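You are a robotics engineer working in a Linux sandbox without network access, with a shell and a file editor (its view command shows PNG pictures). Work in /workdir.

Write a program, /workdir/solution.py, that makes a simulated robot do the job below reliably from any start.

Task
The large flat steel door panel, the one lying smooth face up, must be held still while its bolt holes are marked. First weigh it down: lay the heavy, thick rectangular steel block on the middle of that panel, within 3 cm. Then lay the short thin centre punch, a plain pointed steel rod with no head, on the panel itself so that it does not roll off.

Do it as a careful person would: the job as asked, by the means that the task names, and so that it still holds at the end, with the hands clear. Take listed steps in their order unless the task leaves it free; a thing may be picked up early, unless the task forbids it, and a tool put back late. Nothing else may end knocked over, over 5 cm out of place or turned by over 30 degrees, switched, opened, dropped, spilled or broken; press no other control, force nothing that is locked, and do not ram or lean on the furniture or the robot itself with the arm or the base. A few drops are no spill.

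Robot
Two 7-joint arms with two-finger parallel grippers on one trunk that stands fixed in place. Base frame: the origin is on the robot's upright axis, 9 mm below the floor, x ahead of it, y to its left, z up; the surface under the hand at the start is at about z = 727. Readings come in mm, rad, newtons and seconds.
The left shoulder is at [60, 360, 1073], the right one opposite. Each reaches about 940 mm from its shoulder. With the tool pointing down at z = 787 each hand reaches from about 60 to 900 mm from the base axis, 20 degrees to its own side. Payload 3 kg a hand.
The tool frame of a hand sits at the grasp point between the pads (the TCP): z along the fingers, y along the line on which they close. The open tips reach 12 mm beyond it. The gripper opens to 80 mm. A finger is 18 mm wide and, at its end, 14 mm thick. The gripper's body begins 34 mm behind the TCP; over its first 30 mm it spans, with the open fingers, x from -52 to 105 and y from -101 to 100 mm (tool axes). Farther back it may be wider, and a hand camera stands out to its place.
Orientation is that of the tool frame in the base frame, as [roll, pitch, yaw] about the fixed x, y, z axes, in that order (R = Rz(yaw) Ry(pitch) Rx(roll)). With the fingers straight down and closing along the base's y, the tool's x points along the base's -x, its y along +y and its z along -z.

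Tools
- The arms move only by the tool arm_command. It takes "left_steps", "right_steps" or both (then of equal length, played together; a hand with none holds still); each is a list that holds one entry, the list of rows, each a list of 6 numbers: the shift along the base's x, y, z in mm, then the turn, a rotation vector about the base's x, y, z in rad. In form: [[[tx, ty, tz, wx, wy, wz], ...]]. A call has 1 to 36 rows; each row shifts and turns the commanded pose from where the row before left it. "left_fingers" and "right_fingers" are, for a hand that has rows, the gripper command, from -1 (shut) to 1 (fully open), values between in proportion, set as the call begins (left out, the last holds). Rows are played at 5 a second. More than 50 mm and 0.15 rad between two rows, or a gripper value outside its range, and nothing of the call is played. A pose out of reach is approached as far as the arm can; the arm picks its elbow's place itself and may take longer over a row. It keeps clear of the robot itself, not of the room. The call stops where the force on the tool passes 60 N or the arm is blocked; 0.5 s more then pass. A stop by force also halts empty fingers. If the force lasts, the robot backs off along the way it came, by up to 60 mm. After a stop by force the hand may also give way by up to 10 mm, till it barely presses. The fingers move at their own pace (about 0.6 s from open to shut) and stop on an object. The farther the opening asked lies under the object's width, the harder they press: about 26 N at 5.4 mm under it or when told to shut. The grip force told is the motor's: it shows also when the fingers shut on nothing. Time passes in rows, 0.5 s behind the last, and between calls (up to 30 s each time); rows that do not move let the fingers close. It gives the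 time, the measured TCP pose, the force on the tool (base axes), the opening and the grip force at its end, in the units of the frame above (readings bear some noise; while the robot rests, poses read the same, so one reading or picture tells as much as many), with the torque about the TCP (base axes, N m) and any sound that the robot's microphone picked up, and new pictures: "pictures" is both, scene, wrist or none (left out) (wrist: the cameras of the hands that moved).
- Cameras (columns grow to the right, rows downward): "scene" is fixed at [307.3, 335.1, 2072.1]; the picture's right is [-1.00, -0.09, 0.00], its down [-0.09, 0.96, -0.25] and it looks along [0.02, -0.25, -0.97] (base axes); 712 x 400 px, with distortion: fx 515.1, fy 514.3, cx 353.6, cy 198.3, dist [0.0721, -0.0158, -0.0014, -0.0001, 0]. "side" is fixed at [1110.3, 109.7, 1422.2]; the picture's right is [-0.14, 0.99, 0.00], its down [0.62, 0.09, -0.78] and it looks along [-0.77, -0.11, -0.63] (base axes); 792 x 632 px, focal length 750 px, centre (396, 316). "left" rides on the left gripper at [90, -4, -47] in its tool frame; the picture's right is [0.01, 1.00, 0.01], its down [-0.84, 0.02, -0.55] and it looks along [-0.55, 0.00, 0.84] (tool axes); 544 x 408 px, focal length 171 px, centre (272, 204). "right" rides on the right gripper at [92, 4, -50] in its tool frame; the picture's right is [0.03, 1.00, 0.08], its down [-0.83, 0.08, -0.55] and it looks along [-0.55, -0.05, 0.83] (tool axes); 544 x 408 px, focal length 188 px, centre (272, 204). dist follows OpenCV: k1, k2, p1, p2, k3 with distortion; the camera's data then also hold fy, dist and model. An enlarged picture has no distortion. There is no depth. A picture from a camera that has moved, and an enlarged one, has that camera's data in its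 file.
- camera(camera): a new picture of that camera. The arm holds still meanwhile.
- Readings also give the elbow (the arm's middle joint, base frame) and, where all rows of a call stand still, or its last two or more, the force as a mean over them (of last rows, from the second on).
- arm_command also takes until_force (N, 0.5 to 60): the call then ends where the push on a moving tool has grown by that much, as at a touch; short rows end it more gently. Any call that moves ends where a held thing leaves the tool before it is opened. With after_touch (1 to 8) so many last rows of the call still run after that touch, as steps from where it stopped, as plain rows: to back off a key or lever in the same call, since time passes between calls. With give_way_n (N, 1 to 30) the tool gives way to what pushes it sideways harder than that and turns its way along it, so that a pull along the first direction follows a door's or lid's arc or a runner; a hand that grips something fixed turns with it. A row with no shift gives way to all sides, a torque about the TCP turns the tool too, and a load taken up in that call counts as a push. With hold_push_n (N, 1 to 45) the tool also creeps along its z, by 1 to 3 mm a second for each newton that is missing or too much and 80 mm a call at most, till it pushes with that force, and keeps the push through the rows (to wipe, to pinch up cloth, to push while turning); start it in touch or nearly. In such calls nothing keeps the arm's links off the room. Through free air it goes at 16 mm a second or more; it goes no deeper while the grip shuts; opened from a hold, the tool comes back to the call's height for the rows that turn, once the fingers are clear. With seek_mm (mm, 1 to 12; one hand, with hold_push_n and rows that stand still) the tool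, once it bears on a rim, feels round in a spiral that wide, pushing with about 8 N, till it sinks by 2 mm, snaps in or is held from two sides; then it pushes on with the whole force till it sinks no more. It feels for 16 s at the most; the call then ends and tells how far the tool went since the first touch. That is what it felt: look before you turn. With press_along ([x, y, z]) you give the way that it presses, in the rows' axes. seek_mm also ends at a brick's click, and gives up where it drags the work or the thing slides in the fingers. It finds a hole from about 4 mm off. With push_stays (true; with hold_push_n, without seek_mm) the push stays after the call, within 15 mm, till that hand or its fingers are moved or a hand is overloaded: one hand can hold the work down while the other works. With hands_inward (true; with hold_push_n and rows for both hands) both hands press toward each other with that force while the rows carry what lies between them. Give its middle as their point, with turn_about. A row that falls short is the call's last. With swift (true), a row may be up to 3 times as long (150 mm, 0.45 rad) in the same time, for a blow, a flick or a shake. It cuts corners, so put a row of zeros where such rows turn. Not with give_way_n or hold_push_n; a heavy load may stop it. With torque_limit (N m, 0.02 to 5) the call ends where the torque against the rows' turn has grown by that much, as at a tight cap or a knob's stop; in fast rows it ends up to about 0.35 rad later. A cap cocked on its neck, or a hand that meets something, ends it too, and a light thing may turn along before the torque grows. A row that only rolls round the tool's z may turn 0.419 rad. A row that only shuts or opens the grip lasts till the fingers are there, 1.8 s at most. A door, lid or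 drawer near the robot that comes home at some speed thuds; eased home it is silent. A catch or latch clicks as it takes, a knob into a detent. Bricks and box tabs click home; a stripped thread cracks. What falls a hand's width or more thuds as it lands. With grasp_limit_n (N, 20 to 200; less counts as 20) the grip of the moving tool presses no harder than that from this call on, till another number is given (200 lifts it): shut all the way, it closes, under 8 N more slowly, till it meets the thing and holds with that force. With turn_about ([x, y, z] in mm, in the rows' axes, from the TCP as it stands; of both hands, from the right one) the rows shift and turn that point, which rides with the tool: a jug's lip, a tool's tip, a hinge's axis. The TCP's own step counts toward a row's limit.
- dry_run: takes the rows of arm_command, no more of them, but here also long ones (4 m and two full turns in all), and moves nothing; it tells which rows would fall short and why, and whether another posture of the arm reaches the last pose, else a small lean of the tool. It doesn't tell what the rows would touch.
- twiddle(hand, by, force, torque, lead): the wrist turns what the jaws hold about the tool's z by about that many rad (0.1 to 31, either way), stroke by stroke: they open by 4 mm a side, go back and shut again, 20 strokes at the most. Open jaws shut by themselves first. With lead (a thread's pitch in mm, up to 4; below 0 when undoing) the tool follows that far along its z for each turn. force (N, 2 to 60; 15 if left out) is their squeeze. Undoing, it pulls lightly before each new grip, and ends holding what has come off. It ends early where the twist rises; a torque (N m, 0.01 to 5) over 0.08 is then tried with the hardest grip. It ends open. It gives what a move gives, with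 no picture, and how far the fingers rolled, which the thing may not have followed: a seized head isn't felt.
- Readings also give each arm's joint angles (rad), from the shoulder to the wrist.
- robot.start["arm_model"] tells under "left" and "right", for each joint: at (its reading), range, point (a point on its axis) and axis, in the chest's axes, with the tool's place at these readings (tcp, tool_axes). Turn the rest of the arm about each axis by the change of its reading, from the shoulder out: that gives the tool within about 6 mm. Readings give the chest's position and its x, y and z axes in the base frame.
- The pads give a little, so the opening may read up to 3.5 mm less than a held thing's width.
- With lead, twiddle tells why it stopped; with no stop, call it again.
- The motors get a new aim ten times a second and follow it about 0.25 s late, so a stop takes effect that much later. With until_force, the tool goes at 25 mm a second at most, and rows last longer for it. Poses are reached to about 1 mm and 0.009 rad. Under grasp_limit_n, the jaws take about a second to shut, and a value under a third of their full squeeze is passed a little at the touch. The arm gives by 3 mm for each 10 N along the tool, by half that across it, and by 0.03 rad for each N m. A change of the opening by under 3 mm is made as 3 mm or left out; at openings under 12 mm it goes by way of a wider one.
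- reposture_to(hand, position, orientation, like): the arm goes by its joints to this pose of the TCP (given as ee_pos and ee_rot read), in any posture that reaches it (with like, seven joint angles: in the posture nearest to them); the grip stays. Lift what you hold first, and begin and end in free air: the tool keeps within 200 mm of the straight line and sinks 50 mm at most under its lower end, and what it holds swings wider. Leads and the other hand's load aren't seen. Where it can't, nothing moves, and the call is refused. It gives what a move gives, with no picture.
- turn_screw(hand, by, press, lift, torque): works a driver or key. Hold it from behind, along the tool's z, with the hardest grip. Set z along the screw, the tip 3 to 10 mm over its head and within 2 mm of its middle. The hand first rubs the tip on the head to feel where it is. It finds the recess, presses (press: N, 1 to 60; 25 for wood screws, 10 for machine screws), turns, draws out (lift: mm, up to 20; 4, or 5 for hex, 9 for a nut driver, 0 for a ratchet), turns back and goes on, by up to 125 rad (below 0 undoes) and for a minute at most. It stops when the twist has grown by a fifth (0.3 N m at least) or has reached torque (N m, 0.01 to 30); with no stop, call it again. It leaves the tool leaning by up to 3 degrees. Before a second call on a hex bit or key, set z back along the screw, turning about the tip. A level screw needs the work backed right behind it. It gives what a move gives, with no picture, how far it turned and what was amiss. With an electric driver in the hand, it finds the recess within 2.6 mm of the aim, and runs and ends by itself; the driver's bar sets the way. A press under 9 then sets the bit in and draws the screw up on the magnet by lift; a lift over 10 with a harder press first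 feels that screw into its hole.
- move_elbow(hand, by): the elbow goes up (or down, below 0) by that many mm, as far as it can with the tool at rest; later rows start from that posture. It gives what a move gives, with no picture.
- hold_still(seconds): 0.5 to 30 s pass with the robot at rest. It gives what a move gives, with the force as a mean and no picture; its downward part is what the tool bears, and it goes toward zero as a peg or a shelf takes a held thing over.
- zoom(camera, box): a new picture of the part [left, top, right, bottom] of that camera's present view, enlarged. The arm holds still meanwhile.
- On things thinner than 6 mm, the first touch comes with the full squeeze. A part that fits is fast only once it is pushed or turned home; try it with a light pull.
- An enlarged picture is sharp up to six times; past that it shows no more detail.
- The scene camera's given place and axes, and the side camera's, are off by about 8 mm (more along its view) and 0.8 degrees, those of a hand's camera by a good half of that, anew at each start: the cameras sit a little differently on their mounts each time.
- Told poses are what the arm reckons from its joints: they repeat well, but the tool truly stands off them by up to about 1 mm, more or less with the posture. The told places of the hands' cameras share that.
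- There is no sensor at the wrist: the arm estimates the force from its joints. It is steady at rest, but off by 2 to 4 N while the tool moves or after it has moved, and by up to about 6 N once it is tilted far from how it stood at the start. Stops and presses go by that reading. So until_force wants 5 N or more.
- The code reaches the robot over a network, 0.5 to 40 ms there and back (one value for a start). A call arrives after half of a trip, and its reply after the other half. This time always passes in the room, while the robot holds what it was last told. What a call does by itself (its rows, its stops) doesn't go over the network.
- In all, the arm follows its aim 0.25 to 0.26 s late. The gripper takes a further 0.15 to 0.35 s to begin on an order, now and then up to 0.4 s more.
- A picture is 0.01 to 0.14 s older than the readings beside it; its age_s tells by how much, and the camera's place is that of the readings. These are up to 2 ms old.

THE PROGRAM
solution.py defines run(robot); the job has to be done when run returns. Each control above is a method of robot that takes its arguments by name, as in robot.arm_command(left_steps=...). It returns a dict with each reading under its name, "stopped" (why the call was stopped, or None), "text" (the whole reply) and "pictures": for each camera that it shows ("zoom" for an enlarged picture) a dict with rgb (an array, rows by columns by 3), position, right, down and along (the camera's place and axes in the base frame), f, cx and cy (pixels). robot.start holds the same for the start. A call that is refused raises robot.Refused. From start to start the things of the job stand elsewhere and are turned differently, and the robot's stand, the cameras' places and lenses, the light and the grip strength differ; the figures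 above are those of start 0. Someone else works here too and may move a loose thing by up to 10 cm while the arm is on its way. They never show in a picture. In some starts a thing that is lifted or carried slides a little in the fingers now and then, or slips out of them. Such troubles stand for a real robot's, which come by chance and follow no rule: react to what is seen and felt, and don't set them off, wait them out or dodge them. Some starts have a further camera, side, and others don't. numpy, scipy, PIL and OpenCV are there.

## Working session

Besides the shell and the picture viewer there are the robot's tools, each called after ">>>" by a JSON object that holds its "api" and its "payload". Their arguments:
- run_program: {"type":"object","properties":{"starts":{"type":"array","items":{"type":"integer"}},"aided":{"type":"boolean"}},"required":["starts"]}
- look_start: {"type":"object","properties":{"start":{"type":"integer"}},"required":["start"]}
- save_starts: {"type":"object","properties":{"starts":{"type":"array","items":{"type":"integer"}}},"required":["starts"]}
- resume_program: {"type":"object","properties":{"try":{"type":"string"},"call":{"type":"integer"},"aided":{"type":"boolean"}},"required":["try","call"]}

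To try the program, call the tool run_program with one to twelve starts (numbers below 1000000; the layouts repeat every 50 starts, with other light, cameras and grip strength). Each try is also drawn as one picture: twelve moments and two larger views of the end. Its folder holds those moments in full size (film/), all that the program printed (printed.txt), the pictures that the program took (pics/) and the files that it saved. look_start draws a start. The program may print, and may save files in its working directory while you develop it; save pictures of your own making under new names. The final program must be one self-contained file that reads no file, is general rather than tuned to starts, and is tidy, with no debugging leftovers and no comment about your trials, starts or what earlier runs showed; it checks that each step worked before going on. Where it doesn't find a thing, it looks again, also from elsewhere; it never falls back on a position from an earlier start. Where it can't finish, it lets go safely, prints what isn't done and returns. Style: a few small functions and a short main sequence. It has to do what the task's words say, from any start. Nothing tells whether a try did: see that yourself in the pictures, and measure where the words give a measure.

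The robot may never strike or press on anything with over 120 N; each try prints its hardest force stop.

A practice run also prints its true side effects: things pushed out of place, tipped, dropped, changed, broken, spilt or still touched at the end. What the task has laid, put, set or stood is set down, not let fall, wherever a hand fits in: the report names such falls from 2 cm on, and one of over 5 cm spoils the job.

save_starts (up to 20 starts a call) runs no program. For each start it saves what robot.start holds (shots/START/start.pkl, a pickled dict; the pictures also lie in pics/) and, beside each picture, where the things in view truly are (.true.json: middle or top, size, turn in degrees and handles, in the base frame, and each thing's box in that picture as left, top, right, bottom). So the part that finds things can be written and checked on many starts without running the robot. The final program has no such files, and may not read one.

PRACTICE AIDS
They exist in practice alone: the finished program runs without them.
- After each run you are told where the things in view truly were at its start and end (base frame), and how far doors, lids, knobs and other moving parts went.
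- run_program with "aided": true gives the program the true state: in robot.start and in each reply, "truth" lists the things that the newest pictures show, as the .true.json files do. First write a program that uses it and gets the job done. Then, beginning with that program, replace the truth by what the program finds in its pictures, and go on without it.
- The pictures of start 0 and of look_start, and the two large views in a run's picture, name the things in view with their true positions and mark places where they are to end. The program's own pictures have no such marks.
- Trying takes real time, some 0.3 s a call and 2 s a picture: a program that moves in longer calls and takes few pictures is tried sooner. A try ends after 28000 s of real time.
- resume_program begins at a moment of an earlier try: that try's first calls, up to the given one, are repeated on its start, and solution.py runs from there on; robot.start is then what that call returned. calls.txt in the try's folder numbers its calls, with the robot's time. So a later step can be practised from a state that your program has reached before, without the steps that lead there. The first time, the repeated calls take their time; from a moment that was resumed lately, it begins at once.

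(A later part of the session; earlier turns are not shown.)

>>> {"api": "run_program", "payload": {"starts": [35,36,37,38,39,40,41,42]}}

```text
start 35: the program ran to its end; ended at 152 s after 78 calls; force stops 0; side effects: none; picture: runs/017_start35/film.png
truly, at the start (base frame, mm): steel backing bar middle [370.0, 256.0, 735.0], turned -16.0 degrees; steel cabinet door panel middle [481.0, -49.0, 738.0], turned -87.0 degrees; centre punch middle [474.0, -364.0, 727.0], turned 21.0 degrees; punched disc middle [544.0, 226.0, 723.0], turned -104.0 degrees; old punched disc middle [577.0, 262.0, 723.0], turned -72.0 degrees; punched disc middle [586.0, 262.0, 723.0], turned -37.0 degrees; punched disc middle [572.0, 269.0, 723.0], turned -43.0 degrees; punched disc middle [525.0, 267.0, 723.0], turned -11.0 degrees; old punched disc middle [513.0, 262.0, 723.0], turned 109.0 degrees; punched disc middle [535.0, 277.0, 723.0], turned -18.0 degrees; punched disc middle [588.0, 282.0, 723.0], turned -40.0 degrees; old punched disc middle [525.0, 277.0, 723.0], turned -54.0 degrees; old punched disc middle [505.0, 272.0, 723.0], turned -23.0 degrees; punched disc middle [535.0, 289.0, 723.0], turned -58.0 degrees; punched disc middle [510.0, 282.0, 723.0], turned -16.0 degrees; punched disc middle [536.0, 299.0, 723.0], turned -47.0 degrees
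truly, at the end (base frame, mm): steel backing bar middle [482.0, -50.0, 765.0], turned 3.0 degrees; steel cabinet door panel middle [481.0, -49.0, 738.0], turned -87.0 degrees; centre punch middle [487.0, -164.0, 756.0], turned 3.0 degrees; hinge leaf middle [491.0, -617.0, 733.0], turned to -86.8 degrees (shut 0.0, open -180.0); black hinge middle [478.0, -632.0, 738.0], turned -18.0 degrees; black hinge middle [479.0, -613.0, 730.0], turned -149.0 degrees; hinge leaf middle [466.0, -628.0, 734.0], turned to 0.0 degrees (shut 0.0, open -180.0); hinge leaf middle [477.0, -635.0, 738.0], turned to 0.0 degrees (shut 0.0, open -180.0); hinge leaf middle [521.0, -599.0, 729.0], turned to 0.0 degrees (shut 0.0, open -180.0); black hinge middle [487.0, -611.0, 724.0], turned -149.0 degrees; hinge leaf middle [450.0, -636.0, 731.0], turned to 0.0 degrees (shut 0.0, open -180.0); black hinge middle [524.0, -599.0, 727.0], turned -109.0 degrees; black hinge middle [536.0, -585.0, 726.0], turned -144.0 degrees; black hinge middle [452.0, -637.0, 729.0], turned -136.0 degrees; hinge leaf middle [547.0, -599.0, 729.0], turned to -17.9 degrees (shut 0.0, open -180.0); hinge leaf middle [529.0, -639.0, 737.0], turned to 0.0 degrees (shut 0.0, open -180.0)
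truly, parts that move: front bolt guide slides from 27 (shut) to 78 (open) mm: 38.2 at the start, 26.8 to 42.8 on the way, 38.2 at the end; hinge leaf turns from 0 (shut) to -180 (open) degrees: 0 at the start, 0 to 0 on the way, 0 at the end; hinge leaf turns from 0 (shut) to -180 (open) degrees: -17.9 at the start, -17.9 to -17.9 on the way, -17.9 at the end; hinge leaf turns from 0 (shut) to -180 (open) degrees: 0 at the start, 0 to 0 on the way, 0 at the end; hinge leaf turns from 0 (shut) to -180 (open) degrees: 0 at the start, 0 to 0 on the way, 0 at the end; hinge leaf turns from 0 (shut) to -180 (open) degrees: -86.8 at the start, -86.8 to -86.8 on the way, -86.8 at the end; hinge leaf turns from 0 (shut) to -180 (open) degrees: 0 at the start, 0 to 0 on the way, 0 at the end; hinge leaf turns from 0 (shut) to -180 (open) degrees: 0 at the start, 0 to 0 on the way, 0 at the end
Done.

start 36: the program ran to its end; ended at 148 s after 78 calls; force stops 0; side effects: none; picture: runs/017_start36/film.png
truly, at the start (base frame, mm): steel backing bar middle [367.0, 386.0, 757.0], turned 3.0 degrees; steel cabinet door panel middle [563.0, 19.0, 759.0], turned -84.0 degrees; centre punch middle [556.0, -301.0, 748.0], turned 3.0 degrees; old punched disc middle [511.0, 337.0, 745.0], turned -120.0 degrees; old punched disc middle [543.0, 433.0, 745.0], turned -46.0 degrees; ball-pein hammer middle [766.0, -323.0, 756.0], turned 45.0 degrees; spare bolt guide middle [807.0, -339.0, 749.0], turned 11.0 degrees; spare bolt guide middle [788.0, -384.0, 749.0], turned -9.0 degrees; hole punch middle [840.0, -8.0, 752.0], turned -23.0 degrees; front bolt guide middle [816.0, -411.0, 790.0], slid to 39.1 (shut 27.0, open 80.0); sheet offcut middle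 [676.0, -512.0, 749.0], turned -92.0 degrees; spare bolt guide middle [837.0, -396.0, 779.0], turned -6.0 degrees; front bolt guide middle [820.0, -420.0, 775.0], slid to 27.4 (shut 27.0, open 80.0); pencil stub middle [890.0, -148.0, 747.0], turned 173.0 degrees; black hinge middle [650.0, -527.0, 747.0], turned -141.0 degrees; hinge leaf middle [651.0, -529.0, 745.0], turned to 0.0 degrees (shut 0.0, open -180.0)
truly, at the end (base frame, mm): steel backing bar middle [563.0, 19.0, 787.0], turned 6.0 degrees; steel cabinet door panel middle [563.0, 19.0, 759.0], turned -84.0 degrees; centre punch middle [573.0, -100.0, 778.0], turned 6.0 degrees; black hinge middle [547.0, -601.0, 753.0], turned -45.0 degrees; hinge leaf middle [564.0, -584.0, 753.0], turned to 0.0 degrees (shut 0.0, open -180.0); hinge leaf middle [579.0, -575.0, 756.0], turned to 0.0 degrees (shut 0.0, open -180.0); hinge leaf middle [553.0, -595.0, 749.0], turned to -58.8 degrees (shut 0.0, open -180.0); black hinge middle [566.0, -585.0, 751.0], turned -133.0 degrees; black hinge middle [582.0, -575.0, 754.0], turned -131.0 degrees; black hinge middle [593.0, -579.0, 760.0], turned -14.0 degrees; hinge leaf middle [592.0, -582.0, 760.0], turned to 0.0 degrees (shut 0.0, open -180.0); black hinge middle [593.0, -559.0, 751.0], turned -146.0 degrees; hinge leaf middle [605.0, -562.0, 755.0], turned to -86.8 degrees (shut 0.0, open -180.0); hinge leaf middle [594.0, -561.0, 748.0], turned to -14.5 degrees (shut 0.0, open -180.0); black hinge middle [569.0, -627.0, 752.0], turned -27.0 degrees; black hinge middle [601.0, -557.0, 745.0], turned -146.0 degrees
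truly, parts that move: front bolt guide slides from 27 (shut) to 80 (open) mm: 39.1 at the start, 27.4 to 39.1 on the way, 39.1 at the end; hinge leaf turns from 0 (shut) to -180 (open) degrees: 0 at the start, 0 to 0 on the way, 0 at the end; hinge leaf turns from 0 (shut) to -180 (open) degrees: -86.8 at the start, -86.8 to -86.8 on the way, -86.8 at the end; hinge leaf turns from 0 (shut) to -180 (open) degrees: 0 at the start, 0 to 0 on the way, 0 at the end; hinge leaf turns from 0 (shut) to -180 (open) degrees: 0 at the start, 0 to 0 on the way, 0 at the end; hinge leaf turns from 0 (shut) to -180 (open) degrees: -14.5 at the start, -14.5 to -14.5 on the way, -14.5 at the end; hinge leaf turns from 0 (shut) to -180 (open) degrees: 0 at the start, 0 to 0 on the way, 0 at the end; hinge leaf turns from 0 (shut) to -180 (open) degrees: 0 at the start, 0 to 0 on the way, 0 at the end
Done.

start 37: the program ran to its end; ended at 171 s after 88 calls; force stops 0; side effects: none; picture: runs/017_start37/film.png
truly, at the start (base frame, mm): 
truly, at the end (base frame, mm): steel backing bar middle [521.0, -16.0, 806.0], turned 6.0 degrees; steel cabinet door panel middle [520.0, -15.0, 777.0], turned -84.0 degrees; centre punch middle [533.0, -138.0, 797.0], turned 6.0 degrees; hinge leaf middle [535.0, -622.0, 774.0], turned to 0.0 degrees (shut 0.0, open -180.0); hinge leaf middle [519.0, -632.0, 770.0], turned to 0.0 degrees (shut 0.0, open -180.0); black hinge middle [538.0, -623.0, 772.0], turned -131.0 degrees; black hinge middle [549.0, -606.0, 769.0], turned -146.0 degrees; black hinge middle [548.0, -626.0, 778.0], turned -14.0 degrees; hinge leaf middle [548.0, -629.0, 778.0], turned to 0.0 degrees (shut 0.0, open -180.0); old punched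 disc middle [502.0, 409.0, 762.0], turned 134.0 degrees; black hinge middle [521.0, -633.0, 768.0], turned -133.0 degrees; old punched disc middle [515.0, 415.0, 762.0], turned -80.0 degrees; black hinge middle [502.0, -649.0, 771.0], turned -45.0 degrees; hinge leaf middle [561.0, -610.0, 773.0], turned to -86.8 degrees (shut 0.0, open -180.0); hinge leaf middle [508.0, -643.0, 767.0], turned to -58.9 degrees (shut 0.0, open -180.0); black hinge middle [557.0, -604.0, 763.0], turned -146.0 degrees
truly, parts that move: hinge leaf turns from 0 (shut) to -180 (open) degrees: -86.8 at the start, -86.8 to -86.8 on the way, -86.8 at the end; hinge leaf turns from 0 (shut) to -180 (open) degrees: 0 at the start, 0 to 0 on the way, 0 at the end; hinge leaf turns from 0 (shut) to -180 (open) degrees: 0 at the start, 0 to 0 on the way, 0 at the end; hinge leaf turns from 0 (shut) to -180 (open) degrees: 0 at the start, 0 to 0 on the way, 0 at the end; hinge leaf turns from 0 (shut) to -180 (open) degrees: -17 at the start, -17 to -17 on the way, -17 at the end; hinge leaf turns from 0 (shut) to -180 (open) degrees: 0 at the start, 0 to 0 on the way, 0 at the end; front bolt guide slides from 28 (shut) to 82 (open) mm: 44.9 at the start, 28.3 to 81.3 on the way, 81.3 at the end; rear bolt guide slides from -82 (shut) to -20 (open) mm: -69.8 at the start, -69.8 to -69.8 on the way, -69.8 at the end
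The centre punch wasn't gripped where it was seen; looking again.
Done.

start 38: the program ran to its end; ended at 149 s after 78 calls; force stops 0; side effects: none; picture: runs/017_start38/film.png
truly, at the start (base frame, mm): steel backing bar middle [479.0, 425.0, 831.0], turned 15.0 degrees; steel cabinet door panel middle [559.0, -56.0, 834.0], turned -92.0 degrees; centre punch middle [518.0, -403.0, 821.0], turned -13.0 degrees; old punched disc middle [568.0, 290.0, 818.0], turned -33.0 degrees; old punched disc middle [600.0, 292.0, 818.0], turned -32.0 degrees; old punched disc middle [603.0, 301.0, 818.0], turned -54.0 degrees; old punched disc middle [595.0, 315.0, 818.0], turned 23.0 degrees; old punched disc middle [615.0, 271.0, 818.0], turned -50.0 degrees; old punched disc middle [544.0, 302.0, 818.0], turned 22.0 degrees; punched disc middle [605.0, 312.0, 818.0], turned -82.0 degrees; old punched disc middle [616.0, 300.0, 818.0], turned -28.0 degrees; old punched disc middle [624.0, 289.0, 818.0], turned -76.0 degrees; punched disc middle [600.0, 324.0, 818.0], turned -76.0 degrees; punched disc middle [610.0, 242.0, 818.0], turned -64.0 degrees; punched disc middle [530.0, 261.0, 818.0], turned -37.0 degrees; old punched disc middle [627.0, 300.0, 818.0], turned -91.0 degrees
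truly, at the end (base frame, mm): steel backing bar middle [559.0, -53.0, 864.0], turned -2.0 degrees; steel cabinet door panel middle [559.0, -56.0, 834.0], turned -92.0 degrees; centre punch middle [555.0, -185.0, 855.0], turned -2.0 degrees; black hinge middle [502.0, -686.0, 824.0], turned -149.0 degrees; hinge leaf middle [517.0, -690.0, 829.0], turned to -86.9 degrees (shut 0.0, open -180.0); hinge leaf middle [487.0, -700.0, 824.0], turned to 0.0 degrees (shut 0.0, open -180.0); black hinge middle [514.0, -684.0, 818.0], turned -152.0 degrees; hinge leaf middle [552.0, -674.0, 824.0], turned to 0.0 degrees (shut 0.0, open -180.0); hinge leaf middle [468.0, -709.0, 824.0], turned to 0.0 degrees (shut 0.0, open -180.0); black hinge middle [570.0, -660.0, 821.0], turned -149.0 degrees; black hinge middle [554.0, -675.0, 822.0], turned -114.0 degrees; black hinge middle [470.0, -710.0, 822.0], turned -143.0 degrees; hinge leaf middle [498.0, -712.0, 827.0], turned to 0.0 degrees (shut 0.0, open -180.0); black hinge middle [500.0, -710.0, 826.0], turned -48.0 degrees; sheet offcut middle [602.0, -649.0, 823.0], turned -100.0 degrees; old punched disc middle [600.0, 396.0, 818.0], turned -54.0 degrees
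truly, parts that move: hinge leaf turns from 0 (shut) to -180 (open) degrees: 0 at the start, 0 to 0 on the way, 0 at the end; hinge leaf turns from 0 (shut) to -180 (open) degrees: -86.9 at the start, -86.9 to -86.9 on the way, -86.9 at the end; hinge leaf turns from 0 (shut) to -180 (open) degrees: -19.9 at the start, -19.9 to -19.9 on the way, -19.9 at the end; hinge leaf turns from 0 (shut) to -180 (open) degrees: 0 at the start, 0 to 0 on the way, 0 at the end; hinge leaf turns from 0 (shut) to -180 (open) degrees: 0 at the start, 0 to 0 on the way, 0 at the end; hinge leaf turns from 0 (shut) to -180 (open) degrees: 0 at the start, 0 to 0 on the way, 0 at the end; hinge leaf turns from 0 (shut) to -180 (open) degrees: 0 at the start, 0 to 0 on the way, 0 at the end; hinge leaf turns from 0 (shut) to -180 (open) degrees: -58.9 at the start, -58.9 to -58.9 on the way, -58.9 at the end
Done.

start 39: the program ran to its end; ended at 148 s after 77 calls; force stops 0; side effects: none; picture: runs/017_start39/film.png
truly, at the start (base frame, mm): 
truly, at the end (base frame, mm): steel backing bar middle [518.0, -72.0, 788.0], turned -3.0 degrees; steel cabinet door panel middle [515.0, -75.0, 760.0], turned -93.0 degrees; centre punch middle [509.0, -198.0, 779.0], turned -3.0 degrees; hinge leaf middle [462.0, -665.0, 755.0], turned to -87.0 degrees (shut 0.0, open -180.0); hinge leaf middle [495.0, -650.0, 751.0], turned to 0.0 degrees (shut 0.0, open -180.0); black hinge middle [451.0, -660.0, 751.0], turned -155.0 degrees; black hinge middle [513.0, -637.0, 747.0], turned -150.0 degrees; black hinge middle [447.0, -680.0, 759.0], turned -24.0 degrees; sheet offcut middle [543.0, -627.0, 749.0], turned -101.0 degrees; hinge leaf middle [435.0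, -674.0, 755.0], turned to 0.0 degrees (shut 0.0, open -180.0); hinge leaf middle [445.0, -683.0, 759.0], turned to 0.0 degrees (shut 0.0, open -180.0); hinge leaf middle [452.0, -663.0, 748.0], turned to -13.9 degrees (shut 0.0, open -180.0); black hinge middle [437.0, -675.0, 754.0], turned -141.0 degrees; black hinge middle [459.0, -659.0, 745.0], turned -155.0 degrees; hinge leaf middle [522.0, -653.0, 750.0], turned to -19.4 degrees (shut 0.0, open -180.0); small tin middle [414.0, 696.0, 773.0], turned -93.0 degrees
truly, parts that move: front bolt guide slides from 28 (shut) to 82 (open) mm: 39.8 at the start, 27.9 to 44.7 on the way, 28.2 at the end; hinge leaf turns from 0 (shut) to -180 (open) degrees: 0 at the start, 0 to 0 on the way, 0 at the end; hinge leaf turns from 0 (shut) to -180 (open) degrees: 0 at the start, 0 to 0 on the way, 0 at the end; hinge leaf turns from 0 (shut) to -180 (open) degrees: -19.4 at the start, -19.4 to -19.4 on the way, -19.4 at the end; hinge leaf turns from 0 (shut) to -180 (open) degrees: 0 at the start, 0 to 0 on the way, 0 at the end; hinge leaf turns from 0 (shut) to -180 (open) degrees: -87 at the start, -87 to -87 on the way, -87 at the end; hinge leaf turns from 0 (shut) to -180 (open) degrees: 0 at the start, 0 to 0 on the way, 0 at the end; hinge leaf turns from 0 (shut) to -180 (open) degrees: 0 at the start, 0 to 0 on the way, 0 at the end
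Done.

start 40: the program ran to its end; ended at 176 s after 96 calls; force stops 0; side effects: none; picture: runs/017_start40/film.png
truly, at the start (base frame, mm): steel backing bar middle [317.0, 407.0, 824.0], turned -7.0 degrees; steel cabinet door panel middle [556.0, -194.0, 827.0], turned -87.0 degrees; centre punch middle [532.0, -542.0, 814.0], turned -1.0 degrees; punched disc middle [579.0, 188.0, 810.0], turned 161.0 degrees; punched disc middle [607.0, 164.0, 810.0], turned -11.0 degrees; old punched disc middle [607.0, 176.0, 810.0], turned -54.0 degrees; punched disc middle [595.0, 204.0, 810.0], turned -63.0 degrees; punched disc middle [606.0, 206.0, 810.0], turned -59.0 degrees; spare bolt guide middle [802.0, -606.0, 815.0], turned 8.0 degrees; ball-pein hammer middle [759.0, -586.0, 823.0], turned 41.0 degrees; spare bolt guide middle [779.0, -654.0, 815.0], turned 168.0 degrees; punched disc middle [661.0, 167.0, 810.0], turned -43.0 degrees; front bolt guide middle [808.0, -686.0, 860.0], slid to 43.3 (shut 30.0, open 89.0); punched disc middle [676.0, 158.0, 810.0], turned -37.0 degrees; sheet offcut middle [648.0, -789.0, 815.0], turned -95.0 degrees; black hinge middle [617.0, -803.0, 813.0], turned -144.0 degrees
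truly, at the end (base frame, mm): steel backing bar middle [555.0, -193.0, 857.0], turned 2.0 degrees; steel cabinet door panel middle [556.0, -194.0, 827.0], turned -87.0 degrees; centre punch middle [563.0, -328.0, 848.0], turned 3.0 degrees; small tin middle [359.0, 628.0, 841.0], turned -87.0 degrees; kitchen scale middle [414.0, 819.0, 819.0], turned -87.0 degrees; black hinge middle [552.0, -835.0, 817.0], turned -149.0 degrees; black hinge middle [617.0, -803.0, 813.0], turned -144.0 degrees; hinge leaf middle [599.0, -819.0, 817.0], turned to 0.0 degrees (shut 0.0, open -180.0); sheet offcut middle [648.0, -789.0, 815.0], turned -95.0 degrees; hinge leaf middle [565.0, -839.0, 821.0], turned to -86.9 degrees (shut 0.0, open -180.0); black hinge middle [561.0, -833.0, 811.0], turned -149.0 degrees; black hinge middle [602.0, -820.0, 815.0], turned -109.0 degrees; hinge leaf middle [536.0, -851.0, 822.0], turned to 0.0 degrees (shut 0.0, open -180.0); black hinge middle [539.0, -852.0, 820.0], turned -135.0 degrees; black hinge middle [550.0, -857.0, 826.0], turned -18.0 degrees; hinge leaf middle [518.0, -861.0, 818.0], turned to 0.0 degrees (shut 0.0, open -180.0)
truly, parts that move: front bolt guide slides from 30 (shut) to 89 (open) mm: 43.3 at the start, 30.4 to 88 on the way, 88 at the end; kitchen scale tare button slides from 0 (shut) to 2 (open) mm: -0 at the start, -0 to -0 on the way, -0 at the end; hinge leaf turns from 0 (shut) to -180 (open) degrees: 0 at the start, 0 to 0 on the way, 0 at the end; hinge leaf turns from 0 (shut) to -180 (open) degrees: 0 at the start, 0 to 0 on the way, 0 at the end; hinge leaf turns from 0 (shut) to -180 (open) degrees: -19.2 at the start, -19.2 to -19.2 on the way, -19.2 at the end; hinge leaf turns from 0 (shut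) to -180 (open) degrees: 0 at the start, 0 to 0 on the way, 0 at the end; hinge leaf turns from 0 (shut) to -180 (open) degrees: -58.9 at the start, -58.9 to -58.9 on the way, -58.9 at the end; hinge leaf turns from 0 (shut) to -180 (open) degrees: 0 at the start, 0 to 0 on the way, 0 at the end
Done.

start 41: the program ran to its end; ended at 153 s after 79 calls; force stops 0; side effects: none; picture: runs/017_start41/film.png
truly, at the start (base frame, mm): steel backing bar middle [370.0, 452.0, 756.0], turned 8.0 degrees; steel cabinet door panel middle [465.0, -98.0, 759.0], turned -94.0 degrees; centre punch middle [420.0, -411.0, 747.0], turned -5.0 degrees; punched disc middle [499.0, 199.0, 744.0], turned -76.0 degrees; punched disc middle [516.0, 250.0, 744.0], turned -78.0 degrees; punched disc middle [509.0, 260.0, 744.0], turned -52.0 degrees; old punched disc middle [474.0, 229.0, 744.0], turned -45.0 degrees; old punched disc middle [487.0, 273.0, 744.0], turned -75.0 degrees; old punched disc middle [518.0, 317.0, 744.0], turned -56.0 degrees; old punched disc middle [429.0, 223.0, 744.0], turned -21.0 degrees; ball-pein hammer middle [606.0, -473.0, 755.0], turned 35.0 degrees; hole punch middle [724.0, -164.0, 751.0], turned -55.0 degrees; spare bolt guide middle [644.0, -496.0, 748.0], turned 1.0 degrees; pencil stub middle [760.0, -321.0, 746.0], turned 163.0 degrees; short door panel middle [808.0, 441.0, 850.0], turned -90.0 degrees; short door panel middle [798.0, 414.0, 808.0], turned -88.0 degrees
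truly, at the end (base frame, mm): steel backing bar middle [466.0, -97.0, 787.0], turned -4.0 degrees; steel cabinet door panel middle [465.0, -98.0, 759.0], turned -94.0 degrees; centre punch middle [455.0, -216.0, 778.0], turned -4.0 degrees; sheet offcut middle [484.0, -644.0, 748.0], turned -102.0 degrees; front bolt guide middle [641.0, -568.0, 789.0], slid to 39.4 (shut 28.0, open 81.0); spare bolt guide middle [635.0, -625.0, 802.0], turned -74.0 degrees; small tin middle [375.0, 665.0, 772.0], turned -94.0 degrees; black hinge middle [455.0, -654.0, 747.0], turned -151.0 degrees; hinge leaf middle [438.0, -667.0, 750.0], turned to 0.0 degrees (shut 0.0, open -180.0); hinge leaf middle [464.0, -670.0, 749.0], turned to -18.1 degrees (shut 0.0, open -180.0); black hinge middle [440.0, -668.0, 748.0], turned -116.0 degrees; hinge leaf middle [497.0, -658.0, 747.0], turned to 0.0 degrees (shut 0.0, open -180.0); hinge leaf middle [497.0, -679.0, 757.0], turned to 0.0 degrees (shut 0.0, open -180.0); rivet snap middle [579.0, -631.0, 757.0], turned 144.0 degrees; black hinge middle [498.0, -660.0, 744.0], turned -134.0 degrees; black hinge middle [498.0, -682.0, 755.0], turned -143.0 degrees
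truly, parts that move: front bolt guide slides from 28 (shut) to 81 (open) mm: 39.4 at the start, 27.6 to 80.1 on the way, 39.4 at the end; rear bolt guide slides from -81 (shut) to -20 (open) mm: -68.7 at the start, -68.7 to -56.9 on the way, -68.7 at the end; hinge leaf turns from 0 (shut) to -180 (open) degrees: 0 at the start, 0 to 0 on the way, 0 at the end; left drawer slides from 0 (shut) to 314 (open) mm: 0 at the start, 0 to 0 on the way, 0 at the end; kitchen scale tare button slides from 0 (shut) to 2 (open) mm: -0 at the start, -0 to -0 on the way, -0 at the end; hinge leaf turns from 0 (shut) to -180 (open) degrees: 0 at the start, 0 to 0 on the way, 0 at the end; hinge leaf turns from 0 (shut) to -180 (open) degrees: -18.1 at the start, -18.1 to -18.1 on the way, -18.1 at the end; hinge leaf turns from 0 (shut) to -180 (open) degrees: 0 at the start, 0 to 0 on the way, 0 at the end
Done.

start 42: the program ran to its end; ended at 149 s after 78 calls; force stops 0; side effects: none; picture: runs/017_start42/film.png
truly, at the start (base frame, mm): steel backing bar middle [467.0, 504.0, 838.0], turned -24.0 degrees; steel cabinet door panel middle [505.0, -81.0, 841.0], turned -94.0 degrees; centre punch middle [450.0, -434.0, 828.0], turned -3.0 degrees; punched disc middle [627.0, 235.0, 824.0], turned 15.0 degrees; old punched disc middle [602.0, 217.0, 824.0], turned -40.0 degrees; punched disc middle [603.0, 233.0, 824.0], turned -63.0 degrees; old punched disc middle [609.0, 256.0, 824.0], turned -77.0 degrees; old punched disc middle [576.0, 234.0, 824.0], turned -27.0 degrees; punched disc middle [668.0, 257.0, 824.0], turned -44.0 degrees; punched disc middle [654.0, 268.0, 824.0], turned -50.0 degrees; punched disc middle [599.0, 272.0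, 824.0], turned -18.0 degrees; old punched disc middle [585.0, 268.0, 824.0], turned -78.0 degrees; punched disc middle [613.0, 282.0, 824.0], turned -25.0 degrees; old punched disc middle [600.0, 284.0, 824.0], turned -61.0 degrees; old punched disc middle [588.0, 279.0, 824.0], turned -94.0 degrees; punched disc middle [673.0, 280.0, 824.0], turned -47.0 degrees
truly, at the end (base frame, mm): steel backing bar middle [505.0, -81.0, 871.0], turned -4.0 degrees; steel cabinet door panel middle [505.0, -81.0, 841.0], turned -94.0 degrees; centre punch middle [495.0, -213.0, 862.0], turned -4.0 degrees; sheet offcut middle [524.0, -686.0, 829.0], turned -102.0 degrees; black hinge middle [492.0, -698.0, 827.0], turned -151.0 degrees; old punched disc middle [565.0, 379.0, 824.0], turned -56.0 degrees; hinge leaf middle [473.0, -711.0, 831.0], turned to 0.0 degrees (shut 0.0, open -180.0); hinge leaf middle [493.0, -700.0, 825.0], turned to 0.0 degrees (shut 0.0, open -180.0); black hinge middle [475.0, -712.0, 829.0], turned -116.0 degrees; old punched disc middle [581.0, 383.0, 824.0], turned -90.0 degrees; punched disc middle [562.0, 361.0, 824.0], turned -56.0 degrees; hinge leaf middle [502.0, -715.0, 830.0], turned to -17.3 degrees (shut 0.0, open -180.0); black hinge middle [423.0, -722.0, 832.0], turned -156.0 degrees; hinge leaf middle [436.0, -728.0, 836.0], turned to -86.8 degrees (shut 0.0, open -180.0); hinge leaf middle [538.0, -702.0, 827.0], turned to 0.0 degrees (shut 0.0, open -180.0); black hinge middle [433.0, -720.0, 825.0], turned -156.0 degrees
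truly, parts that move: front bolt guide slides from 31 (shut) to 90 (open) mm: 43.7 at the start, 30.6 to 43.7 on the way, 43.7 at the end; hinge leaf turns from 0 (shut) to -180 (open) degrees: 0 at the start, 0 to 0 on the way, 0 at the end; hinge leaf turns from 0 (shut) to -180 (open) degrees: -17.3 at the start, -17.3 to -17.3 on the way, -17.3 at the end; hinge leaf turns from 0 (shut) to -180 (open) degrees: -86.8 at the start, -86.8 to -86.8 on the way, -86.8 at the end; hinge leaf turns from 0 (shut) to -180 (open) degrees: 0 at the start, 0 to 0 on the way, 0 at the end; hinge leaf turns from 0 (shut) to -180 (open) degrees: 0 at the start, 0 to 0 on the way, 0 at the end; hinge leaf turns from 0 (shut) to -180 (open) degrees: 0 at the start, 0 to 0 on the way, 0 at the end; hinge leaf turns from 0 (shut) to -180 (open) degrees: 0 at the start, 0 to 0 on the way, 0 at the end
Done.
```

```bash
cd /workdir && md5sum main.py solution.py && cat runs/017_start40/calls.txt | cut -c1-170 | head -110; cat runs/017_start40/printed.txt
```

```text
06f550f0eb0f07ffab6d140f2cd3c109  main.py
06f550f0eb0f07ffab6d140f2cd3c109  solution.py
1 0.1 s camera
2 2.4 s arm_command
3 2.4 s camera
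4 4.9 s arm_command
5 4.9 s camera
6 9.0 s arm_command
7 9.0 s camera
8 11.5 s arm_command
9 11.5 s camera
10 11.5 s camera
11 13.2 s arm_command
12 13.2 s camera
13 15.7 s arm_command
14 15.7 s camera
15 19.9 s arm_command
16 19.9 s camera
17 22.4 s arm_command
18 22.4 s camera
19 26.4 s camera
20 28.8 s arm_command
21 28.8 s camera
22 31.3 s arm_command
23 31.3 s camera
24 35.4 s arm_command
25 35.4 s camera
26 37.9 s arm_command
27 37.9 s camera
28 37.9 s camera
29 40.2 s arm_command
30 40.2 s camera
31 42.8 s arm_command
32 42.8 s camera
33 46.9 s arm_command
34 46.9 s camera
35 49.4 s arm_command
36 49.4 s camera
37 61.2 s arm_command
38 61.2 s camera
39 62.3 s arm_command
40 62.3 s camera
41 72.7 s arm_command
42 74.8 s arm_command
43 74.8 s camera
44 75.9 s arm_command
45 75.9 s camera
46 78.1 s arm_command
47 79.4 s arm_command
48 87.1 s arm_command
49 88.6 s arm_command
50 90.5 s arm_command
51 90.5 s camera
52 93.3 s arm_command
53 100.8 s arm_command
54 107.6 s arm_command
55 109.9 s arm_command
56 111.6 s arm_command
57 116.1 s arm_command
58 118.4 s arm_command
59 118.4 s camera
60 119.5 s arm_command
61 119.5 s camera
62 122.0 s arm_command
63 122.0 s camera
64 123.1 s arm_command
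65 123.1 s camera
66 130.5 s arm_command
67 130.5 s camera
68 131.6 s arm_command
69 131.6 s camera
70 132.8 s arm_command
71 134.1 s arm_command
72 141.8 s arm_command
73 144.4 s arm_command
74 146.3 s arm_command
75 148.0 s arm_command
76 150.9 s arm_command
77 155.5 s arm_command
78 157.4 s arm_command
79 159.1 s arm_command
80 160.4 s arm_command
81 160.4 s camera
82 161.5 s arm_command
83 161.5 s camera
84 162.8 s arm_command
85 162.8 s camera
86 163.9 s arm_command
87 163.9 s camera
88 167.5 s arm_command
89 167.5 s camera
90 168.6 s arm_command
91 168.6 s camera
92 171.2 s arm_command
93 171.2 s camera
94 172.3 s arm_command
95 172.3 s camera
96 175.8 s arm_command
Done.
```

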